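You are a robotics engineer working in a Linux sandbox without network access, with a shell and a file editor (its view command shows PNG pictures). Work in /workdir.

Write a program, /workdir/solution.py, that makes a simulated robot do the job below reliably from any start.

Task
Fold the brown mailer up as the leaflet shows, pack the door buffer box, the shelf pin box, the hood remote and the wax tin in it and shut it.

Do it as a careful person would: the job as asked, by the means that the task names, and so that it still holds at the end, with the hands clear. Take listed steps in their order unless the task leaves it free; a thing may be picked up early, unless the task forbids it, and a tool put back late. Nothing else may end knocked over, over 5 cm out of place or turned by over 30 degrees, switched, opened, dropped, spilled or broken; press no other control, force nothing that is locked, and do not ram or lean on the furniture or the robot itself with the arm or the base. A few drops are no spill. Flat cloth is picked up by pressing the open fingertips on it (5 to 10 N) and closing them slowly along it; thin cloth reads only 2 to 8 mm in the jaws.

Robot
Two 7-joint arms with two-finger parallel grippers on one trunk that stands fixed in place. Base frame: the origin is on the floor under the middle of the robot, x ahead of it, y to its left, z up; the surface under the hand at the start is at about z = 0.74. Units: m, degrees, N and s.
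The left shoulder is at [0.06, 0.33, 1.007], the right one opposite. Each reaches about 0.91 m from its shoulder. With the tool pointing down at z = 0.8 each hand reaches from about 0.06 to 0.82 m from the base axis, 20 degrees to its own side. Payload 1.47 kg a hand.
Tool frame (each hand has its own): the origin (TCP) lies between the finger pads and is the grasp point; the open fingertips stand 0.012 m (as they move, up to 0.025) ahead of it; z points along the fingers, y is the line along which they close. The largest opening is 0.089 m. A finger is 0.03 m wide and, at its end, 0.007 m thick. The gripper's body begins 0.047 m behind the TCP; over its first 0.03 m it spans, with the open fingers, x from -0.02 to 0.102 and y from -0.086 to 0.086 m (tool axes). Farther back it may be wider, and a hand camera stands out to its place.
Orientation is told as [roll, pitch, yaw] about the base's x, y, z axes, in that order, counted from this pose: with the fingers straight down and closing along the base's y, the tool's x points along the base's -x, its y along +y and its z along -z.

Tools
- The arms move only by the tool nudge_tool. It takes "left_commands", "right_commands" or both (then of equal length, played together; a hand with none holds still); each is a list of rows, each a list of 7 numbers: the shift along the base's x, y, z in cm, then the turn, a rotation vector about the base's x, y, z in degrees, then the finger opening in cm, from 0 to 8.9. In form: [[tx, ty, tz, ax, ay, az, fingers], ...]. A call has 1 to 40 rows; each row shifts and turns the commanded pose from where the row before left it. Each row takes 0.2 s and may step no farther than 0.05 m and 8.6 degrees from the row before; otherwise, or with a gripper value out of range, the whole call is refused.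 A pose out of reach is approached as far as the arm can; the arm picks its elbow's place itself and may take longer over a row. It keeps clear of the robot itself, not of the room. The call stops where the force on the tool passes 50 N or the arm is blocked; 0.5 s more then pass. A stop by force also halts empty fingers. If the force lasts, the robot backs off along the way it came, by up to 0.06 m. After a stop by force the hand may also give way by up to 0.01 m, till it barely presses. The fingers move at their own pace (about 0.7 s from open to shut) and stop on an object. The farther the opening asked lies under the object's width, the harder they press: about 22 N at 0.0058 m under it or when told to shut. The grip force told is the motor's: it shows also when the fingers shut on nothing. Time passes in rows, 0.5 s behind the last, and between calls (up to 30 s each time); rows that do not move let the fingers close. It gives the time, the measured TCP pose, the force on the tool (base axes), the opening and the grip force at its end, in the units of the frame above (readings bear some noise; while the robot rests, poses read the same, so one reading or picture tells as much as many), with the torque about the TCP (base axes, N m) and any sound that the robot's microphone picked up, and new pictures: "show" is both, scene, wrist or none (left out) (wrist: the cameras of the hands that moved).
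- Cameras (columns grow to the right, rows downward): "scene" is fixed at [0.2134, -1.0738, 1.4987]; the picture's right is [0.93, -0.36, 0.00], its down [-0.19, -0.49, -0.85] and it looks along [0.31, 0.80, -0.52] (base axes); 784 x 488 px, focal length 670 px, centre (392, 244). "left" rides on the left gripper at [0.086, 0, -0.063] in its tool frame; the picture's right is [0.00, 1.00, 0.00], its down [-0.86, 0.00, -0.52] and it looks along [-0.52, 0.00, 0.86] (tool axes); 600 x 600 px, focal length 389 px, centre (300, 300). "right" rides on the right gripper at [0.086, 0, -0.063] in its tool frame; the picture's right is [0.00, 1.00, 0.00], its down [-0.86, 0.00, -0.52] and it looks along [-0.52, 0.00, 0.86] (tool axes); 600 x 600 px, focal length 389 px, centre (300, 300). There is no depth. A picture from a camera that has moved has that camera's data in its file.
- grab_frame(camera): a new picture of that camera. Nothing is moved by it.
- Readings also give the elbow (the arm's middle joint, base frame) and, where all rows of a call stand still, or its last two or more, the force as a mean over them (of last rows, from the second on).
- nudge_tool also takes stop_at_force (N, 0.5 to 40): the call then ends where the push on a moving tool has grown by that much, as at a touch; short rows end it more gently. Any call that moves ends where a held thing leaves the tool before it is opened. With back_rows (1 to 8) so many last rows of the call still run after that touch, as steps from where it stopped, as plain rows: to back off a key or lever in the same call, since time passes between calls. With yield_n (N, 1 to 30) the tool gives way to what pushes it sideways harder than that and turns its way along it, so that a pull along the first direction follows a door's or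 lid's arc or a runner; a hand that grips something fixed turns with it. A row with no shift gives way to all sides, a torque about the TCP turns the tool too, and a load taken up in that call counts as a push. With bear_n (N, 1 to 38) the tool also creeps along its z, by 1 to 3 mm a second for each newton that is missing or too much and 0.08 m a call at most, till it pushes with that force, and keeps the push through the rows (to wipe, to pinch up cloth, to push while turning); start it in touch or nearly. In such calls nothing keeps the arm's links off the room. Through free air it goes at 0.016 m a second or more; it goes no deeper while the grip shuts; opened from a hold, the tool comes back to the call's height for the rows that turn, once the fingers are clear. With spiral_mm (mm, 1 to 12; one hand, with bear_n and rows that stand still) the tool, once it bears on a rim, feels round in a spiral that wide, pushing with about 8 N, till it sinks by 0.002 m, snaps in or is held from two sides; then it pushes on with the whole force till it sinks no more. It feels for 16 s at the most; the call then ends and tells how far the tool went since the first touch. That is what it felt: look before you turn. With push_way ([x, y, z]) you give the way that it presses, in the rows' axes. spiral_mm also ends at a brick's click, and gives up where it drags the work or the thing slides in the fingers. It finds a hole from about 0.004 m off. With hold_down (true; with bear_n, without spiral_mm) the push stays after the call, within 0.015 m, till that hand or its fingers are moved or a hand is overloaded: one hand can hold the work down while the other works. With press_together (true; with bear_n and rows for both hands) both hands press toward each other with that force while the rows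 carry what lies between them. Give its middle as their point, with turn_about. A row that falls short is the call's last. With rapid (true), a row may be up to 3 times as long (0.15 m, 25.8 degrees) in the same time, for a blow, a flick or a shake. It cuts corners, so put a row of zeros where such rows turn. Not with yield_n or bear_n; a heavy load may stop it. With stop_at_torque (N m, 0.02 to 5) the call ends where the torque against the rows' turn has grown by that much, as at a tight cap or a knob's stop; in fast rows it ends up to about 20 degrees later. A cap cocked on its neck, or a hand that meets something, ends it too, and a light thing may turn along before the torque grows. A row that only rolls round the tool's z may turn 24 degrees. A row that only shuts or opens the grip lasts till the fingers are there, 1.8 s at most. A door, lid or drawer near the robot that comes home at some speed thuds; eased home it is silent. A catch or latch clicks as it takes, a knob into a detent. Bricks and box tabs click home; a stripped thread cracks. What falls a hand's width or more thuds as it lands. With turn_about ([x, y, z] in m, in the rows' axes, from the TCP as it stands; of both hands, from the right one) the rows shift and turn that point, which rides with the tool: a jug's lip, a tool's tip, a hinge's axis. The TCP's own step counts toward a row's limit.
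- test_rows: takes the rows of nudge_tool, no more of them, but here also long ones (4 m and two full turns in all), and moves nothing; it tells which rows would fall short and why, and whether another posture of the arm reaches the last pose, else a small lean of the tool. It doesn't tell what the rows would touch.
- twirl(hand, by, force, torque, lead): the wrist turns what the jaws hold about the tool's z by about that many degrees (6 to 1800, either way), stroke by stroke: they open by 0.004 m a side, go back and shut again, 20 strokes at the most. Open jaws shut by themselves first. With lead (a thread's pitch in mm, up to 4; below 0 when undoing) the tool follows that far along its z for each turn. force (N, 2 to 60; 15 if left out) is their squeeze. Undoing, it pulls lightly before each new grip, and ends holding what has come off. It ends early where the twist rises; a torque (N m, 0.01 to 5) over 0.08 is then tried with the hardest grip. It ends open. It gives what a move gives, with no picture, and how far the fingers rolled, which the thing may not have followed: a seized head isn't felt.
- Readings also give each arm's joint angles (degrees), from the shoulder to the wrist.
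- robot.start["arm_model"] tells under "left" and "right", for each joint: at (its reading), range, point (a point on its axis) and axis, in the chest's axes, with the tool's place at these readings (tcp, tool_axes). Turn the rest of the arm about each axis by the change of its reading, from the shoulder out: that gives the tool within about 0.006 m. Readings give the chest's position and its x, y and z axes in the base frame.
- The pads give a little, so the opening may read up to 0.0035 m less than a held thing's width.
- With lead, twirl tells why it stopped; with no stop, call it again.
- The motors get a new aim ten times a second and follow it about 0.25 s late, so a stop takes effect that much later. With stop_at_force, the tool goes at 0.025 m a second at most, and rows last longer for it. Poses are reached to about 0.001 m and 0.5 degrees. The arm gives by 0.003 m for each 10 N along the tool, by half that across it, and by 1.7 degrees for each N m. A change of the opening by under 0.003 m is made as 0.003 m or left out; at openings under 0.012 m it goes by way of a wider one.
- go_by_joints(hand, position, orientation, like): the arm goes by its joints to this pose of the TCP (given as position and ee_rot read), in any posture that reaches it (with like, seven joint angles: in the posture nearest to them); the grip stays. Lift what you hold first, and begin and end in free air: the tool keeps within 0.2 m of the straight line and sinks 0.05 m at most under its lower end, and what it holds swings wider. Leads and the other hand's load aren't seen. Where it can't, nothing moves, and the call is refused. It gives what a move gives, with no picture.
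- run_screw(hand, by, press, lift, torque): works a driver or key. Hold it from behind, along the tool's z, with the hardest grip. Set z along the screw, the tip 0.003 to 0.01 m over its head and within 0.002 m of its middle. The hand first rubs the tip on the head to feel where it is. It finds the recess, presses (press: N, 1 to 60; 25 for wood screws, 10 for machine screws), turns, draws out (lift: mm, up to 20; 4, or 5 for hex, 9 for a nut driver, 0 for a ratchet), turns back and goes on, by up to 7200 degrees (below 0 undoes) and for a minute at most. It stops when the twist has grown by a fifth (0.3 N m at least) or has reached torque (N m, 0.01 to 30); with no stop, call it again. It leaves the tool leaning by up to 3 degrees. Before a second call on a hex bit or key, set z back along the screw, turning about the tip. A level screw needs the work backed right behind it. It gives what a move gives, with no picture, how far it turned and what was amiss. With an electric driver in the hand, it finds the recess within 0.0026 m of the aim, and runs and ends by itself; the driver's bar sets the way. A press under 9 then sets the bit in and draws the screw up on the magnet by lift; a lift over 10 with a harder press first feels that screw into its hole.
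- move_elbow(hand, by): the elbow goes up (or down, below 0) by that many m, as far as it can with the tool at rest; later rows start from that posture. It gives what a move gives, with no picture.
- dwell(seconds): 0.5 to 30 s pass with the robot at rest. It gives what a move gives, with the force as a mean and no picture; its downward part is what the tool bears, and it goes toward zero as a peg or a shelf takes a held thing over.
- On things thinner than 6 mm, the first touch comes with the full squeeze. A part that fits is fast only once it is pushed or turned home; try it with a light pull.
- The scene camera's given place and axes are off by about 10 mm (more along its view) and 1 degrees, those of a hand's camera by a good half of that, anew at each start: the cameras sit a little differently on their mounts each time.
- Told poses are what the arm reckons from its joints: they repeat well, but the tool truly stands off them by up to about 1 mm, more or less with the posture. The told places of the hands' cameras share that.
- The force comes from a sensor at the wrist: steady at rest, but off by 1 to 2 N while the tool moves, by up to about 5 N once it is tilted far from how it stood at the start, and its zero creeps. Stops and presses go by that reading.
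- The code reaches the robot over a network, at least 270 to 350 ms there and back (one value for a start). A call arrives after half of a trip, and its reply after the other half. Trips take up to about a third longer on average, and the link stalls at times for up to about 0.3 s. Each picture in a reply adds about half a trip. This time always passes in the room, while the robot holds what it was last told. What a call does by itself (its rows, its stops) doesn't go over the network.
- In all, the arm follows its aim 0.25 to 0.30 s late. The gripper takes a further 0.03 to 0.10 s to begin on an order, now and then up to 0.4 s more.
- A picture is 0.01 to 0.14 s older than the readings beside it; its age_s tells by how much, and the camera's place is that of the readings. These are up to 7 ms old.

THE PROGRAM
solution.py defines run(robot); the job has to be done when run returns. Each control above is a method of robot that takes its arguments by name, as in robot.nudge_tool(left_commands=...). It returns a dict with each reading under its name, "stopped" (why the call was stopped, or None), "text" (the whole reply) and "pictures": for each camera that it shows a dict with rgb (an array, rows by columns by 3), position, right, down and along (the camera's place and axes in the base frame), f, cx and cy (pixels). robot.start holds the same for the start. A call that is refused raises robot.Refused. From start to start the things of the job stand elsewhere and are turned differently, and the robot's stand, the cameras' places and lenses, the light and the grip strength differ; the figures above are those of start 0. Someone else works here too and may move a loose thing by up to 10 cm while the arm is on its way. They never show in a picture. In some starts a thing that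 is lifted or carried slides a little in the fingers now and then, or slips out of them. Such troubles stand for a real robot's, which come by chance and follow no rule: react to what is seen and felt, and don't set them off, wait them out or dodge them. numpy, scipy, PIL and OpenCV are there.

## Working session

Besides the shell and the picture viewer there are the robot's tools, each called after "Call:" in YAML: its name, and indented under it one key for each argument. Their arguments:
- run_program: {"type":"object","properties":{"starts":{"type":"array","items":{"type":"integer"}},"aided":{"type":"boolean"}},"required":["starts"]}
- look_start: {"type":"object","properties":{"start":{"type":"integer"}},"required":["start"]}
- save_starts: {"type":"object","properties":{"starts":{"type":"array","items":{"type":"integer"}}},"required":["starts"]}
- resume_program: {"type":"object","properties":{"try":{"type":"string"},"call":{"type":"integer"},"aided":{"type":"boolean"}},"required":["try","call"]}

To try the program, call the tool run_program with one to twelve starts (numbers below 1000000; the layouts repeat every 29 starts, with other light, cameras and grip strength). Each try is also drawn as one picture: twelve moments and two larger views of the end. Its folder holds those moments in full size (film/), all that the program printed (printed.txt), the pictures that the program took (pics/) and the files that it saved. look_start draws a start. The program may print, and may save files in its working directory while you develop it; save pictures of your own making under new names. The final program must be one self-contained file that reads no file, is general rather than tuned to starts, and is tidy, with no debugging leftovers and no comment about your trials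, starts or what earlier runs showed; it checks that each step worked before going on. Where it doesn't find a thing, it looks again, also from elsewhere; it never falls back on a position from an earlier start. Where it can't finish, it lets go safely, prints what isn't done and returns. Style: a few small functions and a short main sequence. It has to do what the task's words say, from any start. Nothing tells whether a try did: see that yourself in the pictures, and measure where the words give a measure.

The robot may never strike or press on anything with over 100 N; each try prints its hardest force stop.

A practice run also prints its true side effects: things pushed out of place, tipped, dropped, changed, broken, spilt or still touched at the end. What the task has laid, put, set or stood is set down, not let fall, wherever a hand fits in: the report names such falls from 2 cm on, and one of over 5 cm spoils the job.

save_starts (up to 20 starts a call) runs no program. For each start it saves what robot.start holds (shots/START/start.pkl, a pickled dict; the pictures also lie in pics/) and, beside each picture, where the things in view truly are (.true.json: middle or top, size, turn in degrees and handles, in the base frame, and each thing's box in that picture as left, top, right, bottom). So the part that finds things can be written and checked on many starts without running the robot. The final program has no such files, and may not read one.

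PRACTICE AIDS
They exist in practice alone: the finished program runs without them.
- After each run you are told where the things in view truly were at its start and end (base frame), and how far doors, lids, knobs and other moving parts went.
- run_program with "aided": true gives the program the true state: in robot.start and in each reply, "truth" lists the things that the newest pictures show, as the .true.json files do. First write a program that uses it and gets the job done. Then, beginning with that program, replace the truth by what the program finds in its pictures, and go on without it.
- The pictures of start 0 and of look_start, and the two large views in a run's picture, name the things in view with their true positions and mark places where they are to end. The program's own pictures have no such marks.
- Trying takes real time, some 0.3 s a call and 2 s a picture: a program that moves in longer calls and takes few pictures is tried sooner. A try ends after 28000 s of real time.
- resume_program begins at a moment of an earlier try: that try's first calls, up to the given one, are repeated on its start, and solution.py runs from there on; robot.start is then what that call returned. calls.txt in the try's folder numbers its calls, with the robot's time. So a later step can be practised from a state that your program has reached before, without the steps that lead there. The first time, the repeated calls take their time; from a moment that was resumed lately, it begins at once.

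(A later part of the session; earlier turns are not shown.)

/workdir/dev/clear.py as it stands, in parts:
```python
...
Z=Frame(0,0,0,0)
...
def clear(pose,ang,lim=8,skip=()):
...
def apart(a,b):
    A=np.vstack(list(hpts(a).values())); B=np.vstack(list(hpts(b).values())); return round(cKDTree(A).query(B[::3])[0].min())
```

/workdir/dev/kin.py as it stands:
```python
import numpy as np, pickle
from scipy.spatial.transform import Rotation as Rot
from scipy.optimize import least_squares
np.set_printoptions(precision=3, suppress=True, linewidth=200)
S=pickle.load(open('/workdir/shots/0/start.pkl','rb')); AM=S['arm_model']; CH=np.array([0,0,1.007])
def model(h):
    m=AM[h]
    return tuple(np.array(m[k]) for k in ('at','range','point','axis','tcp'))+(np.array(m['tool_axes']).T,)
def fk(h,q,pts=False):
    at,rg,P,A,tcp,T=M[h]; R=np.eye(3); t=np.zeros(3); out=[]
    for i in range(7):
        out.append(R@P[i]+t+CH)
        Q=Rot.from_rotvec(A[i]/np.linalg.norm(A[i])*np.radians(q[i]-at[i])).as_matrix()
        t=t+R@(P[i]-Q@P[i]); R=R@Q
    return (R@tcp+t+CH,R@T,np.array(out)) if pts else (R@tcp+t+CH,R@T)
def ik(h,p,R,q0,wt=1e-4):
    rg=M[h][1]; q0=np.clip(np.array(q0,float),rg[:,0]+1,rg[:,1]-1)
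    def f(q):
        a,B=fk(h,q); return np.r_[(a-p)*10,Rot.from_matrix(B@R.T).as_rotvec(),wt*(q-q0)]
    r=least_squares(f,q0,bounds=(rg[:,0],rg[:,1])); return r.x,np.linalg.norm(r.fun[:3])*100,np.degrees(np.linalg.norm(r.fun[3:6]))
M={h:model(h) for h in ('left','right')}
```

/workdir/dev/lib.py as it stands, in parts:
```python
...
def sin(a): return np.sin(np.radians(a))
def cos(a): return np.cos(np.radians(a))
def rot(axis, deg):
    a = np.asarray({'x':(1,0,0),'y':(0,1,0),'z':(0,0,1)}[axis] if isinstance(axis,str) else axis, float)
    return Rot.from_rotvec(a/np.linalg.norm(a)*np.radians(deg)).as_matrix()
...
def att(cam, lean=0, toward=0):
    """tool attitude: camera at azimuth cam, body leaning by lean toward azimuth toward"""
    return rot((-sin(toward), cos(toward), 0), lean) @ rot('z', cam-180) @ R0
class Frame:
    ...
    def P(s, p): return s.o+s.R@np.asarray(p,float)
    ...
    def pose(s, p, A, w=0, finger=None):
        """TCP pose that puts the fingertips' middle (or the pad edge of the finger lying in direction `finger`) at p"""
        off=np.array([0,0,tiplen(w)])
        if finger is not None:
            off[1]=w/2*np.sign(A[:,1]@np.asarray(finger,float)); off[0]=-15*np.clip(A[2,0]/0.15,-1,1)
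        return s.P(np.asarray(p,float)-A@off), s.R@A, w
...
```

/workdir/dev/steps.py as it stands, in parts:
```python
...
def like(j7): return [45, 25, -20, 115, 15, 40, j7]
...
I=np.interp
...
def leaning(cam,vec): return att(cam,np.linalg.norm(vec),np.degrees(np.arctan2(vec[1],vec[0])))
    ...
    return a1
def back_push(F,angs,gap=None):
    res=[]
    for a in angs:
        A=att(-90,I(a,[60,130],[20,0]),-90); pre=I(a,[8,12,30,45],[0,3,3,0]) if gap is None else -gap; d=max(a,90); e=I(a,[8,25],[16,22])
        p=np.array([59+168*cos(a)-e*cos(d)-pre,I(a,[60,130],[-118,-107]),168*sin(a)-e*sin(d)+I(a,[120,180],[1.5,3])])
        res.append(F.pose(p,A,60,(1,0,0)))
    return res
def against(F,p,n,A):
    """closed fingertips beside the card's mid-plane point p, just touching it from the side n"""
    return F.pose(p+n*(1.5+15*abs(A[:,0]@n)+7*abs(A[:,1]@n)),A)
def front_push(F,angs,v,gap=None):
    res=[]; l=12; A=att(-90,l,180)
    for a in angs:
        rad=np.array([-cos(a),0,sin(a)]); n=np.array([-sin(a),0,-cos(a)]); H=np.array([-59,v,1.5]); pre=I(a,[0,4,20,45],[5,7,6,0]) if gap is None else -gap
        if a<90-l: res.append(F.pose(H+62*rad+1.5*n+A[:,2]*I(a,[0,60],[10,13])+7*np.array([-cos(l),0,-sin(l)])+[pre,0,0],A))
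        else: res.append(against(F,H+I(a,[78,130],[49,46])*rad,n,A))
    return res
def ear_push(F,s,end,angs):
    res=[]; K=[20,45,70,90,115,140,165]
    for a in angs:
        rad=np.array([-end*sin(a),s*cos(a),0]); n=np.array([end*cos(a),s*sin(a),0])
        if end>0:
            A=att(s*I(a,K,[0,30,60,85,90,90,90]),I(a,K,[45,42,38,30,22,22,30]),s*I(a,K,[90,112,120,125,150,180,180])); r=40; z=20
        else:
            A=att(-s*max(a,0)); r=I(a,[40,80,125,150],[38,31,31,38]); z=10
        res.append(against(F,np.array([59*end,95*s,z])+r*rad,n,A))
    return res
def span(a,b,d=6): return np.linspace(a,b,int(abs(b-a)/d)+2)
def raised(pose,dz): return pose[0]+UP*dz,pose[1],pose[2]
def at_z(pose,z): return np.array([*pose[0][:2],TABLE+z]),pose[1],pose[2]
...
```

Call:
resume_program:
  try: "runs/018_start9"
  call: 29
  aided: true

```text
start 9: the program ran to its end; ended at 162 s after 52 calls; force stops 0; side effects: wb box left inner is still touched; picture: runs/025_start9/film.png
truly, at the start (base frame, m): brown mailer middle [0.575, 0.005, 0.741], turned -93.0 degrees; door buffer box middle [0.558, -0.285, 0.748], turned -85.0 degrees; brown mailer inside top [0.579, 0.005, 0.743], turned -93.0 degrees; shelf pin box middle [0.52, 0.307, 0.749], turned -121.0 degrees; hood remote middle [0.719, -0.296, 0.748], turned -163.0 degrees; wax tin middle [0.716, 0.243, 0.749], turned 23.0 degrees; brown mailer right front ear middle [0.479, -0.111, 0.741], turned to -0.0 degrees (shut 90.0, open 0.0); brown mailer right inner wall middle [0.564, -0.194, 0.741], turned to 0.0 degrees (shut 90.0, open 0.0); brown mailer right wall top middle [0.566, -0.16, 0.741], turned to 0.0 degrees (shut 90.0, open 0.0); brown mailer left front ear middle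 [0.493, 0.131, 0.741], turned to -0.0 degrees (shut 90.0, open 0.0); brown mailer right outer wall middle [0.568, -0.125, 0.741], turned to -0.0 degrees (shut 90.0, open 0.0); brown mailer left inner wall middle [0.587, 0.204, 0.741], turned to 0.0 degrees (shut 90.0, open 0.0); brown mailer left wall top middle [0.585, 0.169, 0.741], turned to 0.0 degrees (shut 90.0, open 0.0); brown mailer left outer wall middle [0.583, 0.135, 0.741], turned to -0.0 degrees (shut 90.0, open 0.0); brown mailer right back ear middle [0.657, -0.121, 0.741], turned to 0.0 degrees (shut 90.0, open 0.0); brown mailer front wall middle [0.485, 0.01, 0.741], turned to 0.0 degrees (shut 90.0, open 0.0)
truly, at the end (base frame, m): brown mailer middle [0.534, 0.005, 0.742], turned -85.0 degrees; door buffer box middle [0.558, -0.285, 0.748], turned -85.0 degrees; brown mailer inside top [0.538, 0.005, 0.743], turned -85.0 degrees; shelf pin box middle [0.52, 0.307, 0.749], turned -121.0 degrees; hood remote middle [0.719, -0.296, 0.748], turned -163.0 degrees; wax tin middle [0.716, 0.243, 0.749], turned 23.0 degrees; brown mailer left inner wall middle [0.515, 0.203, 0.741], turned to 0.1 degrees (shut 90.0, open 0.0); brown mailer left wall top middle [0.518, 0.169, 0.741], turned to -0.1 degrees (shut 90.0, open 0.0); brown mailer left outer wall middle [0.522, 0.134, 0.742], turned to -0.0 degrees (shut 90.0, open 0.0); brown mailer left front ear middle [0.455, 0.119, 0.77], turned to -4.9 degrees (shut 90.0, open 0.0); brown mailer front wall middle [0.468, -0.001, 0.772], turned to 77.3 degrees (shut 90.0, open 0.0); brown mailer left back ear middle [0.611, 0.134, 0.746], turned to 0.0 degrees (shut 90.0, open 0.0); brown mailer left lid wing middle [0.702, 0.131, 0.758], turned to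 0.0 degrees (shut 90.0, open 0.0); brown mailer right front ear middle [0.477, -0.122, 0.77], turned to -4.9 degrees (shut 90.0, open 0.0); brown mailer back wall middle [0.624, 0.013, 0.746], turned to 8.7 degrees (shut 90.0, open 0.0); brown mailer right outer wall middle [0.546, -0.125, 0.742], turned to 0.0 degrees (shut 90.0, open 0.0)
truly, parts that move: brown mailer right front ear turns from 90 (shut) to 0 (open) degrees: -0 at the start, -13.5 to -0 on the way, -4.9 at the end; brown mailer right inner wall turns from 90 (shut) to 0 (open) degrees: 0 at the start, 0 to 0 on the way, -0 at the end; brown mailer right wall top turns from 90 (shut) to 0 (open) degrees: 0 at the start, 0 to 0.1 on the way, 0.1 at the end; brown mailer left front ear turns from 90 (shut) to 0 (open) degrees: -0 at the start, -13.4 to 0.1 on the way, -4.9 at the end; brown mailer right outer wall turns from 90 (shut) to 0 (open) degrees: -0 at the start, -0 to 0.1 on the way, 0 at the end; brown mailer left inner wall turns from 90 (shut) to 0 (open) degrees: 0 at the start, -0.4 to 0.1 on the way, 0.1 at the end; brown mailer left wall top turns from 90 (shut) to 0 (open) degrees: 0 at the start, -0.3 to 0.1 on the way, -0.1 at the end; brown mailer left outer wall turns from 90 (shut) to 0 (open) degrees: -0 at the start, -0 to 0.3 on the way, -0 at the end
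catch 1 [-6.6  2.1 -0.8] [ 6.  -1.4  0.6] [-3.4  0.2  0.6]
 pry 10 6.9 [ 4.5 -2.2 -0.7]
 pry 25 7.7 [ 4.4 -2.1 -1.9]
 pry 44 8.5 [ 4.6 -1.2 -1.9]
 bw=8 l=-2 (F(516.0,0.0,-1.0), 0, 0.741)
82 |l [-8.2 50.2  4.9] F[-1.9  0.3 24. ] w58 q[ 30  26   0 121  22  28 100] |r [  52.8 -100.3  148.9] F[ 0.  -0.1 -0.1] w60 q[ 20  16   0 108  17  52 100]
 bw=8 (F(516.0,0.0,-0.9), 0, 0.741)
 bw=8 l=-2 (F(516.0,0.0,-1.0), 0, 0.741)
front |l [-8.2 50.2  4.9] F[-2.4  0.4 24.8] w58 q[ 30  26   0 121  22  28 100] |r [-135.2  -44.8  -12.5] F[ 0.2 -0.6  0.2] w0 q[ 40  15   2 144 -34  15 164]
2 |l [-5.8 51.5  4.6] F[ 0.5  0.5 23.1] w58 |r [-124.2  -47.3  -12.7] F[-8.  -2.9 -0.9] w0
 fw=1 (F(523.0,2.0,1.7), 0, 0.741)
12 |l [-5.4 51.7  4.6] F[ 0.8  0.8 22.8] w58 |r [-122.5  -47.8   -3.6] F[-8.  -3.2 -2. ] w0
 fw=10 (F(524.0,2.0,2.0), 0, 0.741)
25 |l [-5.3 51.7  4.6] F[ 1.   0.9 22.9] w58 |r [-119.   -47.5    9.1] F[-6.1 -3.7 -2.5] w0
 fw=22 (F(524.0,2.0,2.0), 0, 0.741)
75 |l [-5.3 51.7  4.6] F[ 0.9  0.9 23. ] w58 |r [-81.8 -44.1  45.7] F[-4.2  0.3  0.7] w0
 fw=71 (F(524.0,2.0,2.0), 0, 0.741)
 bw=8 fw=35 (F(524.0,2.0,2.0), 0, 0.741)
  > stopped in row 4 (left hand): the held thing left the tool; the commanded pose is now the measured one
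  unhold again [array([ -6.5,   3.7, -23.9])]
over |l [ -0.8 203.3   4.8] F[-2.2 -0.9 23.9] w80 |r [-115.4 -107.    22.5] F[-0.2  0.1  0.1] w60
 fw=31 (F(519.0,3.0,2.0), 0, 0.742)
  (F(519.0,3.0,2.0), 0, 0.742)
over |l [  1.2 205.4   4.5] F[ 0.4  0.7 22. ] w80 q[ 18  21  -6 130  29  28  78] |r [-13.6  38.7  28.6] F[-8.8 -6.8 21. ] w0 q[ 30  29  12 113 -26  32 152]
 fw=144 (F(534.0,5.0,5.2), 0, 0.741)
 bw=9 fw=77 l=-1 lfe=-5 rfe=-5 (F(534.0,5.0,5.2), 0, 0.742)
```

```bash
cd /workdir
python - <<'E'
s=open('dev/steps.py').read()
a=s.index('def back_push('); b_=s.index('def span(')
new='''def back_push(F,angs,gap=None):
    res=[]
    for a in angs:
        A=leaning(-90,[I(a,[15,35],[8,0]),-I(a,[60,130],[20,8])]); pre=I(a,[8,12,30,45],[0,3,3,0]) if gap is None else -gap; d=max(a,90); e=I(a,[8,25],[17,22])
        p=np.array([59+167*cos(a)-e*cos(d)-pre,-120,167*sin(a)-e*sin(d)+1.5])
        res.append(F.pose(p,A,76,(1,0,0)))
    return res
def against(F,p,n,A):
    """closed fingertips beside the card's mid-plane point p, just touching it from the side n"""
    return F.pose(p+n*(1.5+15*abs(A[:,0]@n)+7*abs(A[:,1]@n)),A)
def front_push(F,angs,v,gap=None):
    res=[]
    for a in angs:
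        l=I(a,[20,120],[5,14]); A=leaning(-90,[-l,-I(a,[40,120],[0,12])])
        rad=np.array([-cos(a),0,sin(a)]); n=np.array([-sin(a),0,-cos(a)]); H=np.array([-59,v,1.5]); pre=I(a,[0,4,20,45],[3,5,5,0]) if gap is None else -gap
        if a<90-l: res.append(F.pose(H+62*rad+1.5*n+A[:,2]*I(a,[0,60],[10,13])+7*np.array([-cos(l),0,-sin(l)])+[pre,0,0],A))
        else: res.append(against(F,H+I(a,[78,130],[49,46])*rad,n,A))
    return res
def ear_push(F,s,end,angs,wall=78):
    res=[]; K=[20,45,70,90,115,140,165]; W=rot('y',end*(90-wall))
    for a in angs:
        rad=W@np.array([-end*sin(a),s*cos(a),0]); n=W@np.array([end*cos(a),s*sin(a),0])
        if end>0:
            A=att(s*I(a,K,[0,30,60,85,90,90,90]),I(a,K,[45,42,36,24,16,16,22]),s*I(a,K,[90,112,120,125,150,180,180])); r=40; z=I(a,[20,70],[20,14])
        else:
            A=att(-s*max(a,0)); r=I(a,[40,80,125,150],[38,31,31,38]); z=I(a,[0,60],[12,8])
        res.append(against(F,np.array([59*end,95*s,1.5])+z*W[:,2]+r*rad,n,A))
    return res
'''
s=s[:a]+new+s[b_:]
open('dev/steps.py','w').write(s)
E
cat > /tmp/t.py <<'E'
import sys; sys.path.insert(0,'/workdir/dev')
from clear import *
from kin import ik,fk
exec(open('/workdir/dev/steps.py').read())
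np.set_printoptions(precision=0)
def show(tag,p,ang,skip=()):
    global q
    q,e1,e2=ik('right',(F.P(p[0]))/1000,p[1],q,3e-4); print(tag,q,round(e1),{k:v for k,v in clear(p,ang,7).items() if not(k[:3]=='tip' and k[5:] in skip)})
F=Frame(435,0,0); q=like(100); H=Z.pose((28,-22,8),att(0,40,80))
for a in (0,70,138): p=front_push(Z,[a],-48)[0]; show(a,p,dict(fw=a),('fw',)); print(apart(H,p),clear(H,dict(fw=a),skip=('base',)))
q=like(0)
for a in (-10,0,20,45,70,90,115,140,160): show(a,ear_push(Z,-1,1,[a])[0],dict(fw=77,bw=80,rbe=max(a,0)),('rbe',))
q=like(30)
for a in (-10,0,30,60,90,120,140,160): show(a,ear_push(Z,-1,-1,[a])[0],dict(fw=78,bw=77,rbe=85,rfe=max(a,0)),('rfe',))
E
python /tmp/t.py
```

```text
0 [ 70.   9. -19. 151.  -3.  17. 143.] 0 {'tip+/z': -11, 'tip-/z': -11}
89 {}
70 [ 67.  -1. -22. 151. -11.  20. 145.] 0 {}
78 {}
138 [ 54.   6. -13. 151.  10.   5. 121.] 0 {}
44 {}
-10 [ 19.  27. -14. 124.  73.  54. -51.] 0 {'fin+/rbe': 4, 'fin-/rbe': 2}
0 [ 19.  26. -14. 125.  73.  54. -51.] 0 {'fin+/rbe': 2, 'fin-/rbe': 0}
20 [ 19.  24. -14. 128.  73.  54. -52.] 0 {'fin-/rbe': 2}
45 [ 25.  14. -11. 141.  96.  35. -42.] 0 {'fin-/rbe': 4}
70 [ 30.  11.  -6. 143. 102.  22. -13.] 0 {}
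90 [ 43.  10. -10. 144.  72.  11.  48.] 0 {}
115 [ 78.  15. -41. 144.  39.  11.  91.] 0 {'fin-/rbe': 5}
140 [ 94.  24. -54. 139.  31.  17. 106.] 0 {'fin-/rbe': 4}
160 [ 94.  28. -52. 138.  33.  11. 107.] 0 {}
-10 [ 51.   2. -16. 153.   1.  25.  34.] 0 {'fin-/fw': 3, 'fin+/rfe': -1, 'fin-/rfe': -1}
0 [ 50.   2. -16. 152.   2.  25.  32.] 0 {'fin-/fw': 7, 'fin+/rfe': -1, 'fin-/rfe': -1}
30 [ 47.   4. -15. 149.   3.  27.  -1.] 0 {'fin+/rfe': -1, 'fin-/rfe': -1}
60 [ 44.   7. -12. 145.   3.  28. -31.] 0 {'fin+/rfe': 0, 'fin-/rfe': -1}
90 [ 41.   9.  -8. 142.   3.  29. -60.] 0 {'fin+/rfe': 0, 'fin-/rfe': 0}
120 [ 38.  11.  -4. 139.   1.  30. -87.] 0 {'fin+/rfe': 3, 'fin-/rfe': 3}
140 [  37.   12.   -1.  137.    0.   31. -104.] 0 {'fin+/rfe': 4, 'fin-/rfe': 4}
160 [  35.   13.    2.  137.   -1.   31. -121.] 0 {'fin+/rfe': 5, 'fin-/rfe': 5}
```

```bash
cd /workdir; ls dev runs; cat dev/mk.sh; cat dev/lib.py
```

```text
dev:
all_left.png
all_right.png
all_scene.png
clear.py
e.py
e1.py
e2.py
e3.py
geo.py
hand.py
kin.py
leaf.png
lib.py
mk.sh
mont.py
o2.py
ortho.py
steps.py
summ.py
v.png
v2.png

runs:
002_start1
004_start0
005_start9
006_start9
007_start9
008_start9
009_start9
010_start9
011_start9
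012_start9
013_start9
014_start9
015_start9
016_start9
017_start9
018_start9
019_start9
020_start9
021_start9
022_start9
023_start9
024_start9
025_start9
#!/bin/bash
cd /workdir; cat dev/lib.py "$@" > solution.py
import numpy as np, cv2, json, pickle
from scipy.spatial.transform import Rotation as Rot
np.set_printoptions(precision=1, suppress=True, linewidth=200)
R0 = np.diag([-1.0, 1.0, -1.0])
L, R_ = 1, -1
NAME = {1: 'left', -1: 'right'}
TABLE = 740.0
def sin(a): return np.sin(np.radians(a))
def cos(a): return np.cos(np.radians(a))
def rot(axis, deg):
    a = np.asarray({'x':(1,0,0),'y':(0,1,0),'z':(0,0,1)}[axis] if isinstance(axis,str) else axis, float)
    return Rot.from_rotvec(a/np.linalg.norm(a)*np.radians(deg)).as_matrix()
def ee(r): return Rot.from_euler('xyz', r, degrees=True).as_matrix() @ R0
def rpy(R): return Rot.from_matrix(R @ R0).as_euler('xyz', degrees=True).tolist()
def rv(R): return np.degrees(Rot.from_matrix(R).as_rotvec())
def tiplen(w): return np.sqrt(55**2-(w/2-9)**2)-29.9
def att(cam, lean=0, toward=0):
    """tool attitude: camera at azimuth cam, body leaning by lean toward azimuth toward"""
    return rot((-sin(toward), cos(toward), 0), lean) @ rot('z', cam-180) @ R0
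class Frame:
    def __init__(s, x, y, yaw, z=TABLE): s.o=np.array([x,y,z],float); s.yaw=yaw; s.R=rot('z',yaw)
    def P(s, p): return s.o+s.R@np.asarray(p,float)
    def inv(s, p): return s.R.T@(np.asarray(p)-s.o)
    def pose(s, p, A, w=0, finger=None):
        """TCP pose that puts the fingertips' middle (or the pad edge of the finger lying in direction `finger`) at p"""
        off=np.array([0,0,tiplen(w)])
        if finger is not None:
            off[1]=w/2*np.sign(A[:,1]@np.asarray(finger,float)); off[0]=-15*np.clip(A[2,0]/0.15,-1,1)
        return s.P(np.asarray(p,float)-A@off), s.R@A, w
    def __repr__(s): return f'F({s.o[0]:.1f},{s.o[1]:.1f},{s.yaw:.1f})'
class Bot:
    def __init__(s, robot):
        s.r = robot; s.last = robot.start; s.cmd = {}; s.truth=robot.start.get('truth')
        for h in (1,-1): s.cmd[h] = [*s.meas(h), min(s.width(h),89)]
    def get(s,h,k): return np.array(s.last[NAME[h]+'_'+k])
    def meas(s, h): return s.get(h,'position')*1000, ee(s.get(h,'ee_rot'))
    def width(s,h): return float(s.get(h,'width'))*1000
    def force(s,h): return s.get(h,'contact_force')
    def tip(s,h):
        p,R=s.meas(h); return p+R[:,2]*tiplen(s.width(h))
    def sync(s, h): s.cmd[h][:2] = s.meas(h)
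    def shifted(s,h,d,w=None): return s.cmd[h][0]+np.asarray(d,float), s.cmd[h][1], s.cmd[h][2] if w is None else w
    def dense(s, h, way, step, turn):
        p,R,w = s.cmd[h]; out=[]
        for q,Q,v in way:
            q = p if q is None else np.asarray(q,float); Q = R if Q is None else Q; v = w if v is None else v
            r = rv(Q@R.T); n = max(1,int(np.ceil(max(np.linalg.norm(q-p)/step, np.linalg.norm(r)/turn)-1e-6)))
            for i in range(1,n+1):
                out.append((p+(q-p)*i/n, Rot.from_rotvec(np.radians(r)*i/n).as_matrix()@R, w+(v-w)*i/n))
            p,R,w=q,Q,v
        return out
    def go(s, ways, step=35, turn=7.0, **kw):
        D = {h:s.dense(h,w,step,turn) for h,w in ways.items()}
        n = max(map(len,D.values()))
        for h in D: D[h] += [D[h][-1]]*(n-len(D[h]))
        for i in range(0,n,40):
            args={}
            for h in D:
                rows=[]; p,R,w = s.cmd[h]
                for q,Q,v in D[h][i:i+40]:
                    rows.append([*((q-p)/10).tolist(), *rv(Q@R.T).tolist(), float(np.clip(v/10,0,8.9))]); p,R,w=q,Q,v
                s.cmd[h]=[p,R,w]; args[NAME[h]+'_commands']=rows
            s.last = s.r.nudge_tool(**args, **kw)
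            s.extra(kw)
            for h in D:
                p,R=s.meas(h); e=np.linalg.norm(p-s.cmd[h][0]); a=np.linalg.norm(rv(R@s.cmd[h][1].T))
                if (e>5+np.linalg.norm(s.force(h)) or a>4) and not s.last['stopped'] and 'bear_n' not in kw: print('OFF',NAME[h],round(e,1),round(a,1),s.get(h,'joint angles')); s.sync(h)
            if s.last['stopped'] or 'bear_n' in kw or 'yield_n' in kw:
                for h in D: s.sync(h)
            if s.last['stopped']: break
        return s.last
    def mv(s,h,*way,**kw): return s.go({h:list(way)},**kw)
    def extra(s,kw={}):
        for l in s.last['text'].split('\n'):
            if l and not l.startswith(('t:','left_','right_','chest','pictures')) and 'joints allow' not in l and 'changed by as much' not in l: print('  >',l[:220])
    def jump(s,h,pose,like=None):
        kw={} if like is None else dict(like=list(map(float,like)))
        if abs(s.cmd[h][2]-pose[2])>1: s.mv(h,(None,None,pose[2]))
        s.last=s.r.go_by_joints(hand=NAME[h],position=(pose[0]/1000).tolist(),orientation=rpy(pose[1]),**kw); s.extra(); s.sync(h)
    def rep(s,F,tag='',hands=(1,-1),q=False):
        print(tag,*[f"|{NAME[h][0]} {F.inv(s.tip(h))} F{F.R.T@s.force(h)} w{s.width(h):.0f}"+(f" q{s.get(h,'joint angles').round().astype(int)}" if q else '') for h in hands])
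    def pic(s,cam):
        r=s.r.grab_frame(camera=NAME.get(cam,cam)); s.truth=r.get('truth'); return r['pictures'][NAME.get(cam,cam)]
    def ang(s,cams=('scene',),tag='',only=None):
        T={}
        for c in cams: s.pic(c); T.update(things(s.truth))
        a={''.join(w[0] for w in k.split())+('i' if k.endswith('wing') else ''):round(t['now']) for k,t in T.items() if 'now' in t}
        m=T.get('brown mailer')
        print(tag,' '.join(f'{k}={v}' for k,v in sorted(a.items()) if (v and not only) or (only and k in only)), m and (tframe(T),m['tilt'],m['centre'][2])); s.T=T; return a
def things(tr):
    if isinstance(tr,dict) and 'things' not in tr: return tr
    tr = tr['things'] if isinstance(tr,dict) else tr
    return {t['name'].replace('brown mailer ',''):t for t in tr}
def tframe(tr):
    T=things(tr); m=T['brown mailer']; yaw=m['yaw']+90
    for a,b_ in (('left inner wall','right inner wall'),('left outer wall','right outer wall')):
        if a in T and b_ in T and abs(T['left outer wall']['now'] if 'left outer wall' in T else 0)<999:
            d=np.array(T[a]['pivot'])-np.array(T[b_]['pivot']); yaw=np.degrees(np.arctan2(d[1],d[0]))-90; break
    return Frame(m['centre'][0]*1000,m['centre'][1]*1000,(yaw+180)%360-180)
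```

```bash
cd /workdir; cat dev/steps.py; cat dev/e.py; cat dev/clear.py; cat dev/kin.py
```

```text
SHOULDER = lambda h: np.array([60.0, 330.0*h, 1007.0])
def like(j7): return [45, 25, -20, 115, 15, 40, j7]
def touch(b, h, F, p, A, w=0, finger=None):
    """lower the hand from 8 mm over p till it touches; gives the height of the touch"""
    p=np.asarray(p,float)
    b.mv(h, F.pose(p+[0,0,6],A,w,finger))
    b.mv(h, F.pose(p-[0,0,8],A,w,finger), step=1.5, stop_at_force=2.5)
    return F.inv(b.tip(h))[2]
def bear(b, hands, force):
    ways={}
    for h in hands:
        out=(b.cmd[h][0]-SHOULDER(h))*[1,1,0]; out/=np.linalg.norm(out)
        ways[h]=[b.shifted(h,-0.33*force*out*k) for k in (0,0.2,0.5,0.75,0.9,1,1,1,1,1)]
    b.go(ways,bear_n=force,hold_down=True,push_way=[0,0,-1])
def hold(b,h,F,p,A,w,force):
    touch(b,h,F,p,A,w); bear(b,(h,),force)
def unhold(b,hands,up=40):
    goal={h:(b.meas(h)[0]+[0,0,up],None,b.cmd[h][2]) for h in hands}
    for i in range(3):
        b.go({h:[goal[h]] for h in hands},step=12)
        if not b.last['stopped'] and all(np.linalg.norm(b.meas(h)[0]-goal[h][0])<3 for h in hands): break
        print('  unhold again',[b.meas(h)[0]-goal[h][0] for h in hands])
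        for h in hands: b.sync(h)
def drag(b,F,G):
    b.go({h:[F.pose((0,h*110,20),att(h*90))] for h in (1,-1)})
    for h in (1,-1): touch(b,h,F,(0,h*110,3),att(h*90))
    b.go({h:[(G.P(F.inv(b.cmd[h][0])),G.R@F.R.T@b.cmd[h][1],None)] for h in (1,-1)},step=5,bear_n=8); b.rep(G,'moved')
    unhold(b,(1,-1),60)
def azi(a): return np.array([cos(a),sin(a),0.0])
I=np.interp
UP=np.array([0,0,1.0])
def leaning(cam,vec): return att(cam,np.linalg.norm(vec),np.degrees(np.arctan2(vec[1],vec[0])))
def catch(b,h,F,e,n,A,N):
    """pad against the card's edge e with outward normal n; gives the commanded pad point"""
    touch(b,h,F,e+7*n,A,60,n)
    z=max(b.meas(h)[0][2]-F.pose(e,A,60,n)[0][2]-1.5,-4)
    p=e-2*n+[0,0,z]
    b.mv(h,F.pose(e+7*n+[0,0,z],A,60,n))
    for i in range(5):
        b.mv(h,F.pose(p,A,60,n),step=1.5)
        f=F.R.T@b.force(h); got=f@n-0.6*f[2]
        if got>N-1: break
        p=p-n*np.clip((N-got)*0.8,2,5)
    print('catch',i,p-e,f,F.R.T@(b.meas(h)[0]-F.pose(e,A,60,n)[0]))
    return p
def pry(b,h,F,edge,r,o,n,A,N,stops,step=4):
    """lift a flat panel by friction on its cut edge"""
    e=np.array([*edge,0.0]); hinge=e-r*o; axis=np.cross(o,UP)
    p=catch(b,h,F,e,n,A,N); pre=(e-p)@n; a0=0
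    for a1 in stops:
        way=[F.pose(hinge+rot(axis,a)@(r*o-pre*n)+UP*I(a,[0,20],[p[2],0.5]),A,60,n) for a in np.linspace(a0,a1,int((a1-a0)*r/57.3/step)+2)[1:]]
        b.mv(h,*way); f=rot(axis,-a1)@F.R.T@b.force(h); print(' pry',a1,round(pre,1),f)
        if f@n<1.5: return a0
        pre+=np.clip(0.7*(N-f@n),-2,3); a0=a1
    b.mv(h,F.pose(hinge+rot(axis,a1-4)@((r+10)*o),A,60,n),step=6)
    return a1
def back_push(F,angs,gap=None):
    res=[]
    for a in angs:
        A=leaning(-90,[I(a,[15,35],[8,0]),-I(a,[60,130],[20,8])]); pre=I(a,[8,12,30,45],[0,3,3,0]) if gap is None else -gap; d=max(a,90); e=I(a,[8,25],[17,22])
        p=np.array([59+167*cos(a)-e*cos(d)-pre,-120,167*sin(a)-e*sin(d)+1.5])
        res.append(F.pose(p,A,76,(1,0,0)))
    return res
def against(F,p,n,A):
    """closed fingertips beside the card's mid-plane point p, just touching it from the side n"""
    return F.pose(p+n*(1.5+15*abs(A[:,0]@n)+7*abs(A[:,1]@n)),A)
def front_push(F,angs,v,gap=None):
    res=[]
    for a in angs:
        l=I(a,[20,120],[5,14]); A=leaning(-90,[-l,-I(a,[40,120],[0,12])])
        rad=np.array([-cos(a),0,sin(a)]); n=np.array([-sin(a),0,-cos(a)]); H=np.array([-59,v,1.5]); pre=I(a,[0,4,20,45],[3,5,5,0]) if gap is None else -gap
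        if a<90-l: res.append(F.pose(H+62*rad+1.5*n+A[:,2]*I(a,[0,60],[10,13])+7*np.array([-cos(l),0,-sin(l)])+[pre,0,0],A))
        else: res.append(against(F,H+I(a,[78,130],[49,46])*rad,n,A))
    return res
def ear_push(F,s,end,angs,wall=78):
    res=[]; K=[20,45,70,90,115,140,165]; W=rot('y',end*(90-wall))
    for a in angs:
        rad=W@np.array([-end*sin(a),s*cos(a),0]); n=W@np.array([end*cos(a),s*sin(a),0])
        if end>0:
            A=att(s*I(a,K,[0,30,60,85,90,90,90]),I(a,K,[45,42,36,24,16,16,22]),s*I(a,K,[90,112,120,125,150,180,180])); r=40; z=I(a,[20,70],[20,14])
        else:
            A=att(-s*max(a,0)); r=I(a,[40,80,125,150],[38,31,31,38]); z=I(a,[0,60],[12,8])
        res.append(against(F,np.array([59*end,95*s,1.5])+z*W[:,2]+r*rad,n,A))
    return res
def span(a,b,d=6): return np.linspace(a,b,int(abs(b-a)/d)+2)
def raised(pose,dz): return pose[0]+UP*dz,pose[1],pose[2]
def at_z(pose,z): return np.array([*pose[0][:2],TABLE+z]),pose[1],pose[2]
def flap_hold(b,h,F):
    A=att(h*90,12,h*90); b.mv(h,at_z(b.cmd[h],max(130,b.cmd[h][0][2]-TABLE)),at_z(F.pose((0,h*203,3),A,76),130)); hold(b,h,F,(0,h*203,6),A,76,24)
def run(robot):
    b=Bot(robot); F=Frame(517,0,-0.5); A1=att(90,12,90); n=azi(-18); AW=leaning(-108,6*n+18*azi(-108))
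    b.go({1:[F.pose((-8,50,30),A1,56)],-1:[F.pose((230,-119,40),AW,60,n)]})
    hold(b,1,F,(-8,50,6),A1,56,24)
    a=pry(b,-1,F,(221.5,-117),162.5,azi(0),n,AW,6,(10,25,44)); A=b.ang((1,-1))
    if a<42: return
    b.mv(-1,*back_push(F,[35,20,12],10))
    b.mv(-1,*back_push(F,span(12,82,3)),step=12); b.rep(F,82,q=True); b.ang((-1,),only=('bw','l','rlwi','tf'))
    b.mv(-1,*back_push(F,span(75,30,8)),step=25); b.ang((1,-1))
    s0=front_push(F,[0],-45,10)[0]
    b.mv(-1,b.shifted(-1,(0,-70,0)),at_z(F.pose((0,-200,0),att(-90)),130),at_z(s0,100),s0); b.rep(F,'front',q=True)
    for a0,a1 in ((0,2),(4,12),(15,25),(28,75)):
        b.mv(-1,*front_push(F,span(a0,a1,3),-45),step=4); b.rep(F,a1); b.ang((-1,),only=('fw',))
    b.mv(-1,*front_push(F,span(70,25,10),-45,5)); A=b.ang((1,-1))
    if A['fw']<20: return
    unhold(b,(1,)); flap_hold(b,1,F)
    s0=back_push(F,[32],10)[0]; s1=(s0[0]+F.R@[0,-70,0],*s0[1:])
    b.mv(-1,b.shifted(-1,(-10,0,0)),at_z(b.cmd[-1],130),at_z(F.pose((0,-200,0),att(-90)),130),s1,s0)
    b.mv(-1,*back_push(F,span(35,172,5))); b.rep(F,'over'); b.ang((1,),only=('bw','l','rlwi','tf','fw'))
    b.mv(-1,*back_push(F,span(165,80,8)),step=25); b.ang((1,-1))
    s0=front_push(F,[20],35,10)[0]
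    b.mv(-1,b.shifted(-1,(0,-100,0)),at_z(F.pose((-70,-200,0),att(-90)),160),at_z(s0,130),s0)
    b.mv(-1,*front_push(F,span(20,165,5),35)); b.rep(F,'over',q=True); b.ang((1,),only=('fw',))
    b.mv(-1,*front_push(F,span(160,80,10),35)); b.mv(-1,b.shifted(-1,(-20,0,60))); b.ang((1,-1))
import numpy as np, cv2
from scipy.spatial import cKDTree
from lib import *
def mir(P,s): return [(u,s*v) for u,v in P]
PAN={'base':(None,(0,0),(1,0),[(-59,-98.3),(59,-98.3),(59,98.3),(-59,98.3)]),
 'fw':('base',(-59,0),(-1,0),[(-59,-95),(-121,-95),(-121,95),(-59,95)]),
 'bw':('base',(59,0),(1,0),[(59,-95),(122,-95),(122,95),(59,95)]),
 'l':('bw',(122,0),(1,0),[(122,-87),(237,-87),(237,87),(122,87)]),
 'tf':('l',(237,0),(1,0),[(237,-82.5),(275,-82.5),(289,-77),(295,-62),(295,62),(289,77),(275,82.5),(237,82.5)])}
for n,s in (('l',1),('r',-1)):
    E=[(61,95),(119,95),(117,125),(104,149.5),(61,149.5)]
    PAN[n+'fe']=('fw',(0,s*95),(0,s),mir([(-u,v) for u,v in E],s)); PAN[n+'be']=('bw',(0,s*95),(0,s),mir(E,s))
    PAN[n+'wi']=('l',(0,s*86.5),(0,s),mir([(124,86.5),(128,106),(139,124),(156,137),(175,141.5),(213,141.5),(231,86.5)],s))
    PAN[n+'ow']=('base',(0,s*98.3),(0,s),mir([(-60,98.3),(60,98.3),(60,161.4),(-60,161.4)],s))
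    PAN[n+'wt']=(n+'ow',(0,s*161.4),(0,s),mir([(-57,161.4),(57,161.4),(57,168.1),(-57,168.1)],s))
    PAN[n+'iw']=(n+'wt',(0,s*168.1),(0,s),mir([(-56.5,168.1),(56.5,168.1),(53.5,229),(-53.5,229)],s))
def fill(poly,d=2.5):
    P=np.array(poly,'f4'); lo,hi=P.min(0),P.max(0)
    g=[(u,v) for u in np.arange(lo[0],hi[0],d) for v in np.arange(lo[1],hi[1],d) if cv2.pointPolygonTest(P,(float(u),float(v)),False)>=0]
    for a,b in zip(P,np.roll(P,1,0)): g+=list(np.linspace(a,b,int(np.linalg.norm(a-b)/1.5)+2))
    return np.c_[np.array(g),np.full(len(g),1.5)]
PTS={k:fill(v[3]) for k,v in PAN.items()}
def place(ang):
    T={}
    for k,(par,h,o,_) in PAN.items():
        R,t=T[par] if par else (np.eye(3),np.zeros(3)); h=np.array([*h,1.5]); Q=rot(np.cross([*o,0],[0,0,1]),ang.get(k,0))
        T[k]=(R@Q,t+R@(h-Q@h))
    return T
def panels(ang): return {k:PTS[k]@R.T+t for k,(R,t) in place(ang).items()}
def loft(secs,d=4):
    out=[]
    for (z0,*a),(z1,*b) in zip(secs,secs[1:]):
        for t in np.linspace(0,1,int(abs(z1-z0)/d)+2):
            x0,x1,y0,y1=np.array(a)*(1-t)+np.array(b)*t; z=z0+(z1-z0)*t
            xs=np.linspace(x0,x1,int(abs(x1-x0)/d)+2); ys=np.linspace(y0,y1,int(abs(y1-y0)/d)+2)
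            out+=[(x,y,z) for x in xs for y in ys if t in(0,1) or x in(x0,x1) or y in(y0,y1)]
    return np.array(out)
def tube(a,b,r,d=5):
    a,b=np.array(a,float),np.array(b,float); n=(b-a)/np.linalg.norm(b-a); u=np.cross(n,[.3,1,.1]); u/=np.linalg.norm(u); v=np.cross(n,u)
    return np.array([p+r*(u*np.cos(t)+v*np.sin(t)) for p in np.linspace(a,b,int(np.linalg.norm(b-a)/d)+2) for t in np.arange(0,6.28,d/r)])
cam=loft([(-14,-15,15,-16,16),(14,-15,15,-16,16)])@rot('y',-31).T+[89,0,-68]
FIX={'body':np.r_[loft([(-47,-20,20,-46,46),(-77,-24,24,-50,50),(-125,-36,36,-45,45)],6),tube((0,0,-125),(0,0,-270),39,8)],'block':loft([(-85,-59,-35,-16,16),(-127,-59,-35,-16,16)],6),'cam':np.r_[cam,tube((35,0,-122),(85,0,-78),6)]}
from functools import lru_cache
@lru_cache(None)
def hand(w):
    z=tiplen(w); h=w/2; H=dict(FIX)
    for n,s in (('+',1),('-',-1)):
        H['tip'+n]=loft([(z,-15,15,h,h+7),(z-17,-15,15,h,h+7),(z-25,-15,15,h,h+12)],2.5)*[1,s,1]
        H['fin'+n]=np.r_[loft([(z-25,-15,15,h,h+12),(z-40,-15,15,h,h+20),(z-61,-15,15,h+5,h+34),(z-68,-15,15,h+5,h+33)]),tube((0,h+27,z-61),(0,35,-91),8)]*[1,s,1]
    return H
Z=Frame(0,0,0,0)
def hpts(pose): return {k:P@pose[1].T+pose[0] for k,P in hand(round(pose[2])).items()}
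def clear(pose,ang,lim=8,skip=()):
    H=hpts(pose); out={}
    for k,P in panels(ang).items():
        if k in skip: continue
        T=cKDTree(P)
        for n,Q in H.items():
            d=T.query(Q,distance_upper_bound=lim+2)[0].min()-1.5
            if d<lim: out[n+'/'+k]=round(d)
    for n,Q in H.items():
        if Q[:,2].min()<(lim if n[:3]!='tip' else 0)+(18 if n[:3] not in('tip','fin') else 0): out[n+'/z']=round(Q[:,2].min())
    return out
def apart(a,b):
    A=np.vstack(list(hpts(a).values())); B=np.vstack(list(hpts(b).values())); return round(cKDTree(A).query(B[::3])[0].min())
import numpy as np, pickle
from scipy.spatial.transform import Rotation as Rot
from scipy.optimize import least_squares
np.set_printoptions(precision=3, suppress=True, linewidth=200)
S=pickle.load(open('/workdir/shots/0/start.pkl','rb')); AM=S['arm_model']; CH=np.array([0,0,1.007])
def model(h):
    m=AM[h]
    return tuple(np.array(m[k]) for k in ('at','range','point','axis','tcp'))+(np.array(m['tool_axes']).T,)
def fk(h,q,pts=False):
    at,rg,P,A,tcp,T=M[h]; R=np.eye(3); t=np.zeros(3); out=[]
    for i in range(7):
        out.append(R@P[i]+t+CH)
        Q=Rot.from_rotvec(A[i]/np.linalg.norm(A[i])*np.radians(q[i]-at[i])).as_matrix()
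        t=t+R@(P[i]-Q@P[i]); R=R@Q
    return (R@tcp+t+CH,R@T,np.array(out)) if pts else (R@tcp+t+CH,R@T)
def ik(h,p,R,q0,wt=1e-4):
    rg=M[h][1]; q0=np.clip(np.array(q0,float),rg[:,0]+1,rg[:,1]-1)
    def f(q):
        a,B=fk(h,q); return np.r_[(a-p)*10,Rot.from_matrix(B@R.T).as_rotvec(),wt*(q-q0)]
    r=least_squares(f,q0,bounds=(rg[:,0],rg[:,1])); return r.x,np.linalg.norm(r.fun[:3])*100,np.degrees(np.linalg.norm(r.fun[3:6]))
M={h:model(h) for h in ('left','right')}
```

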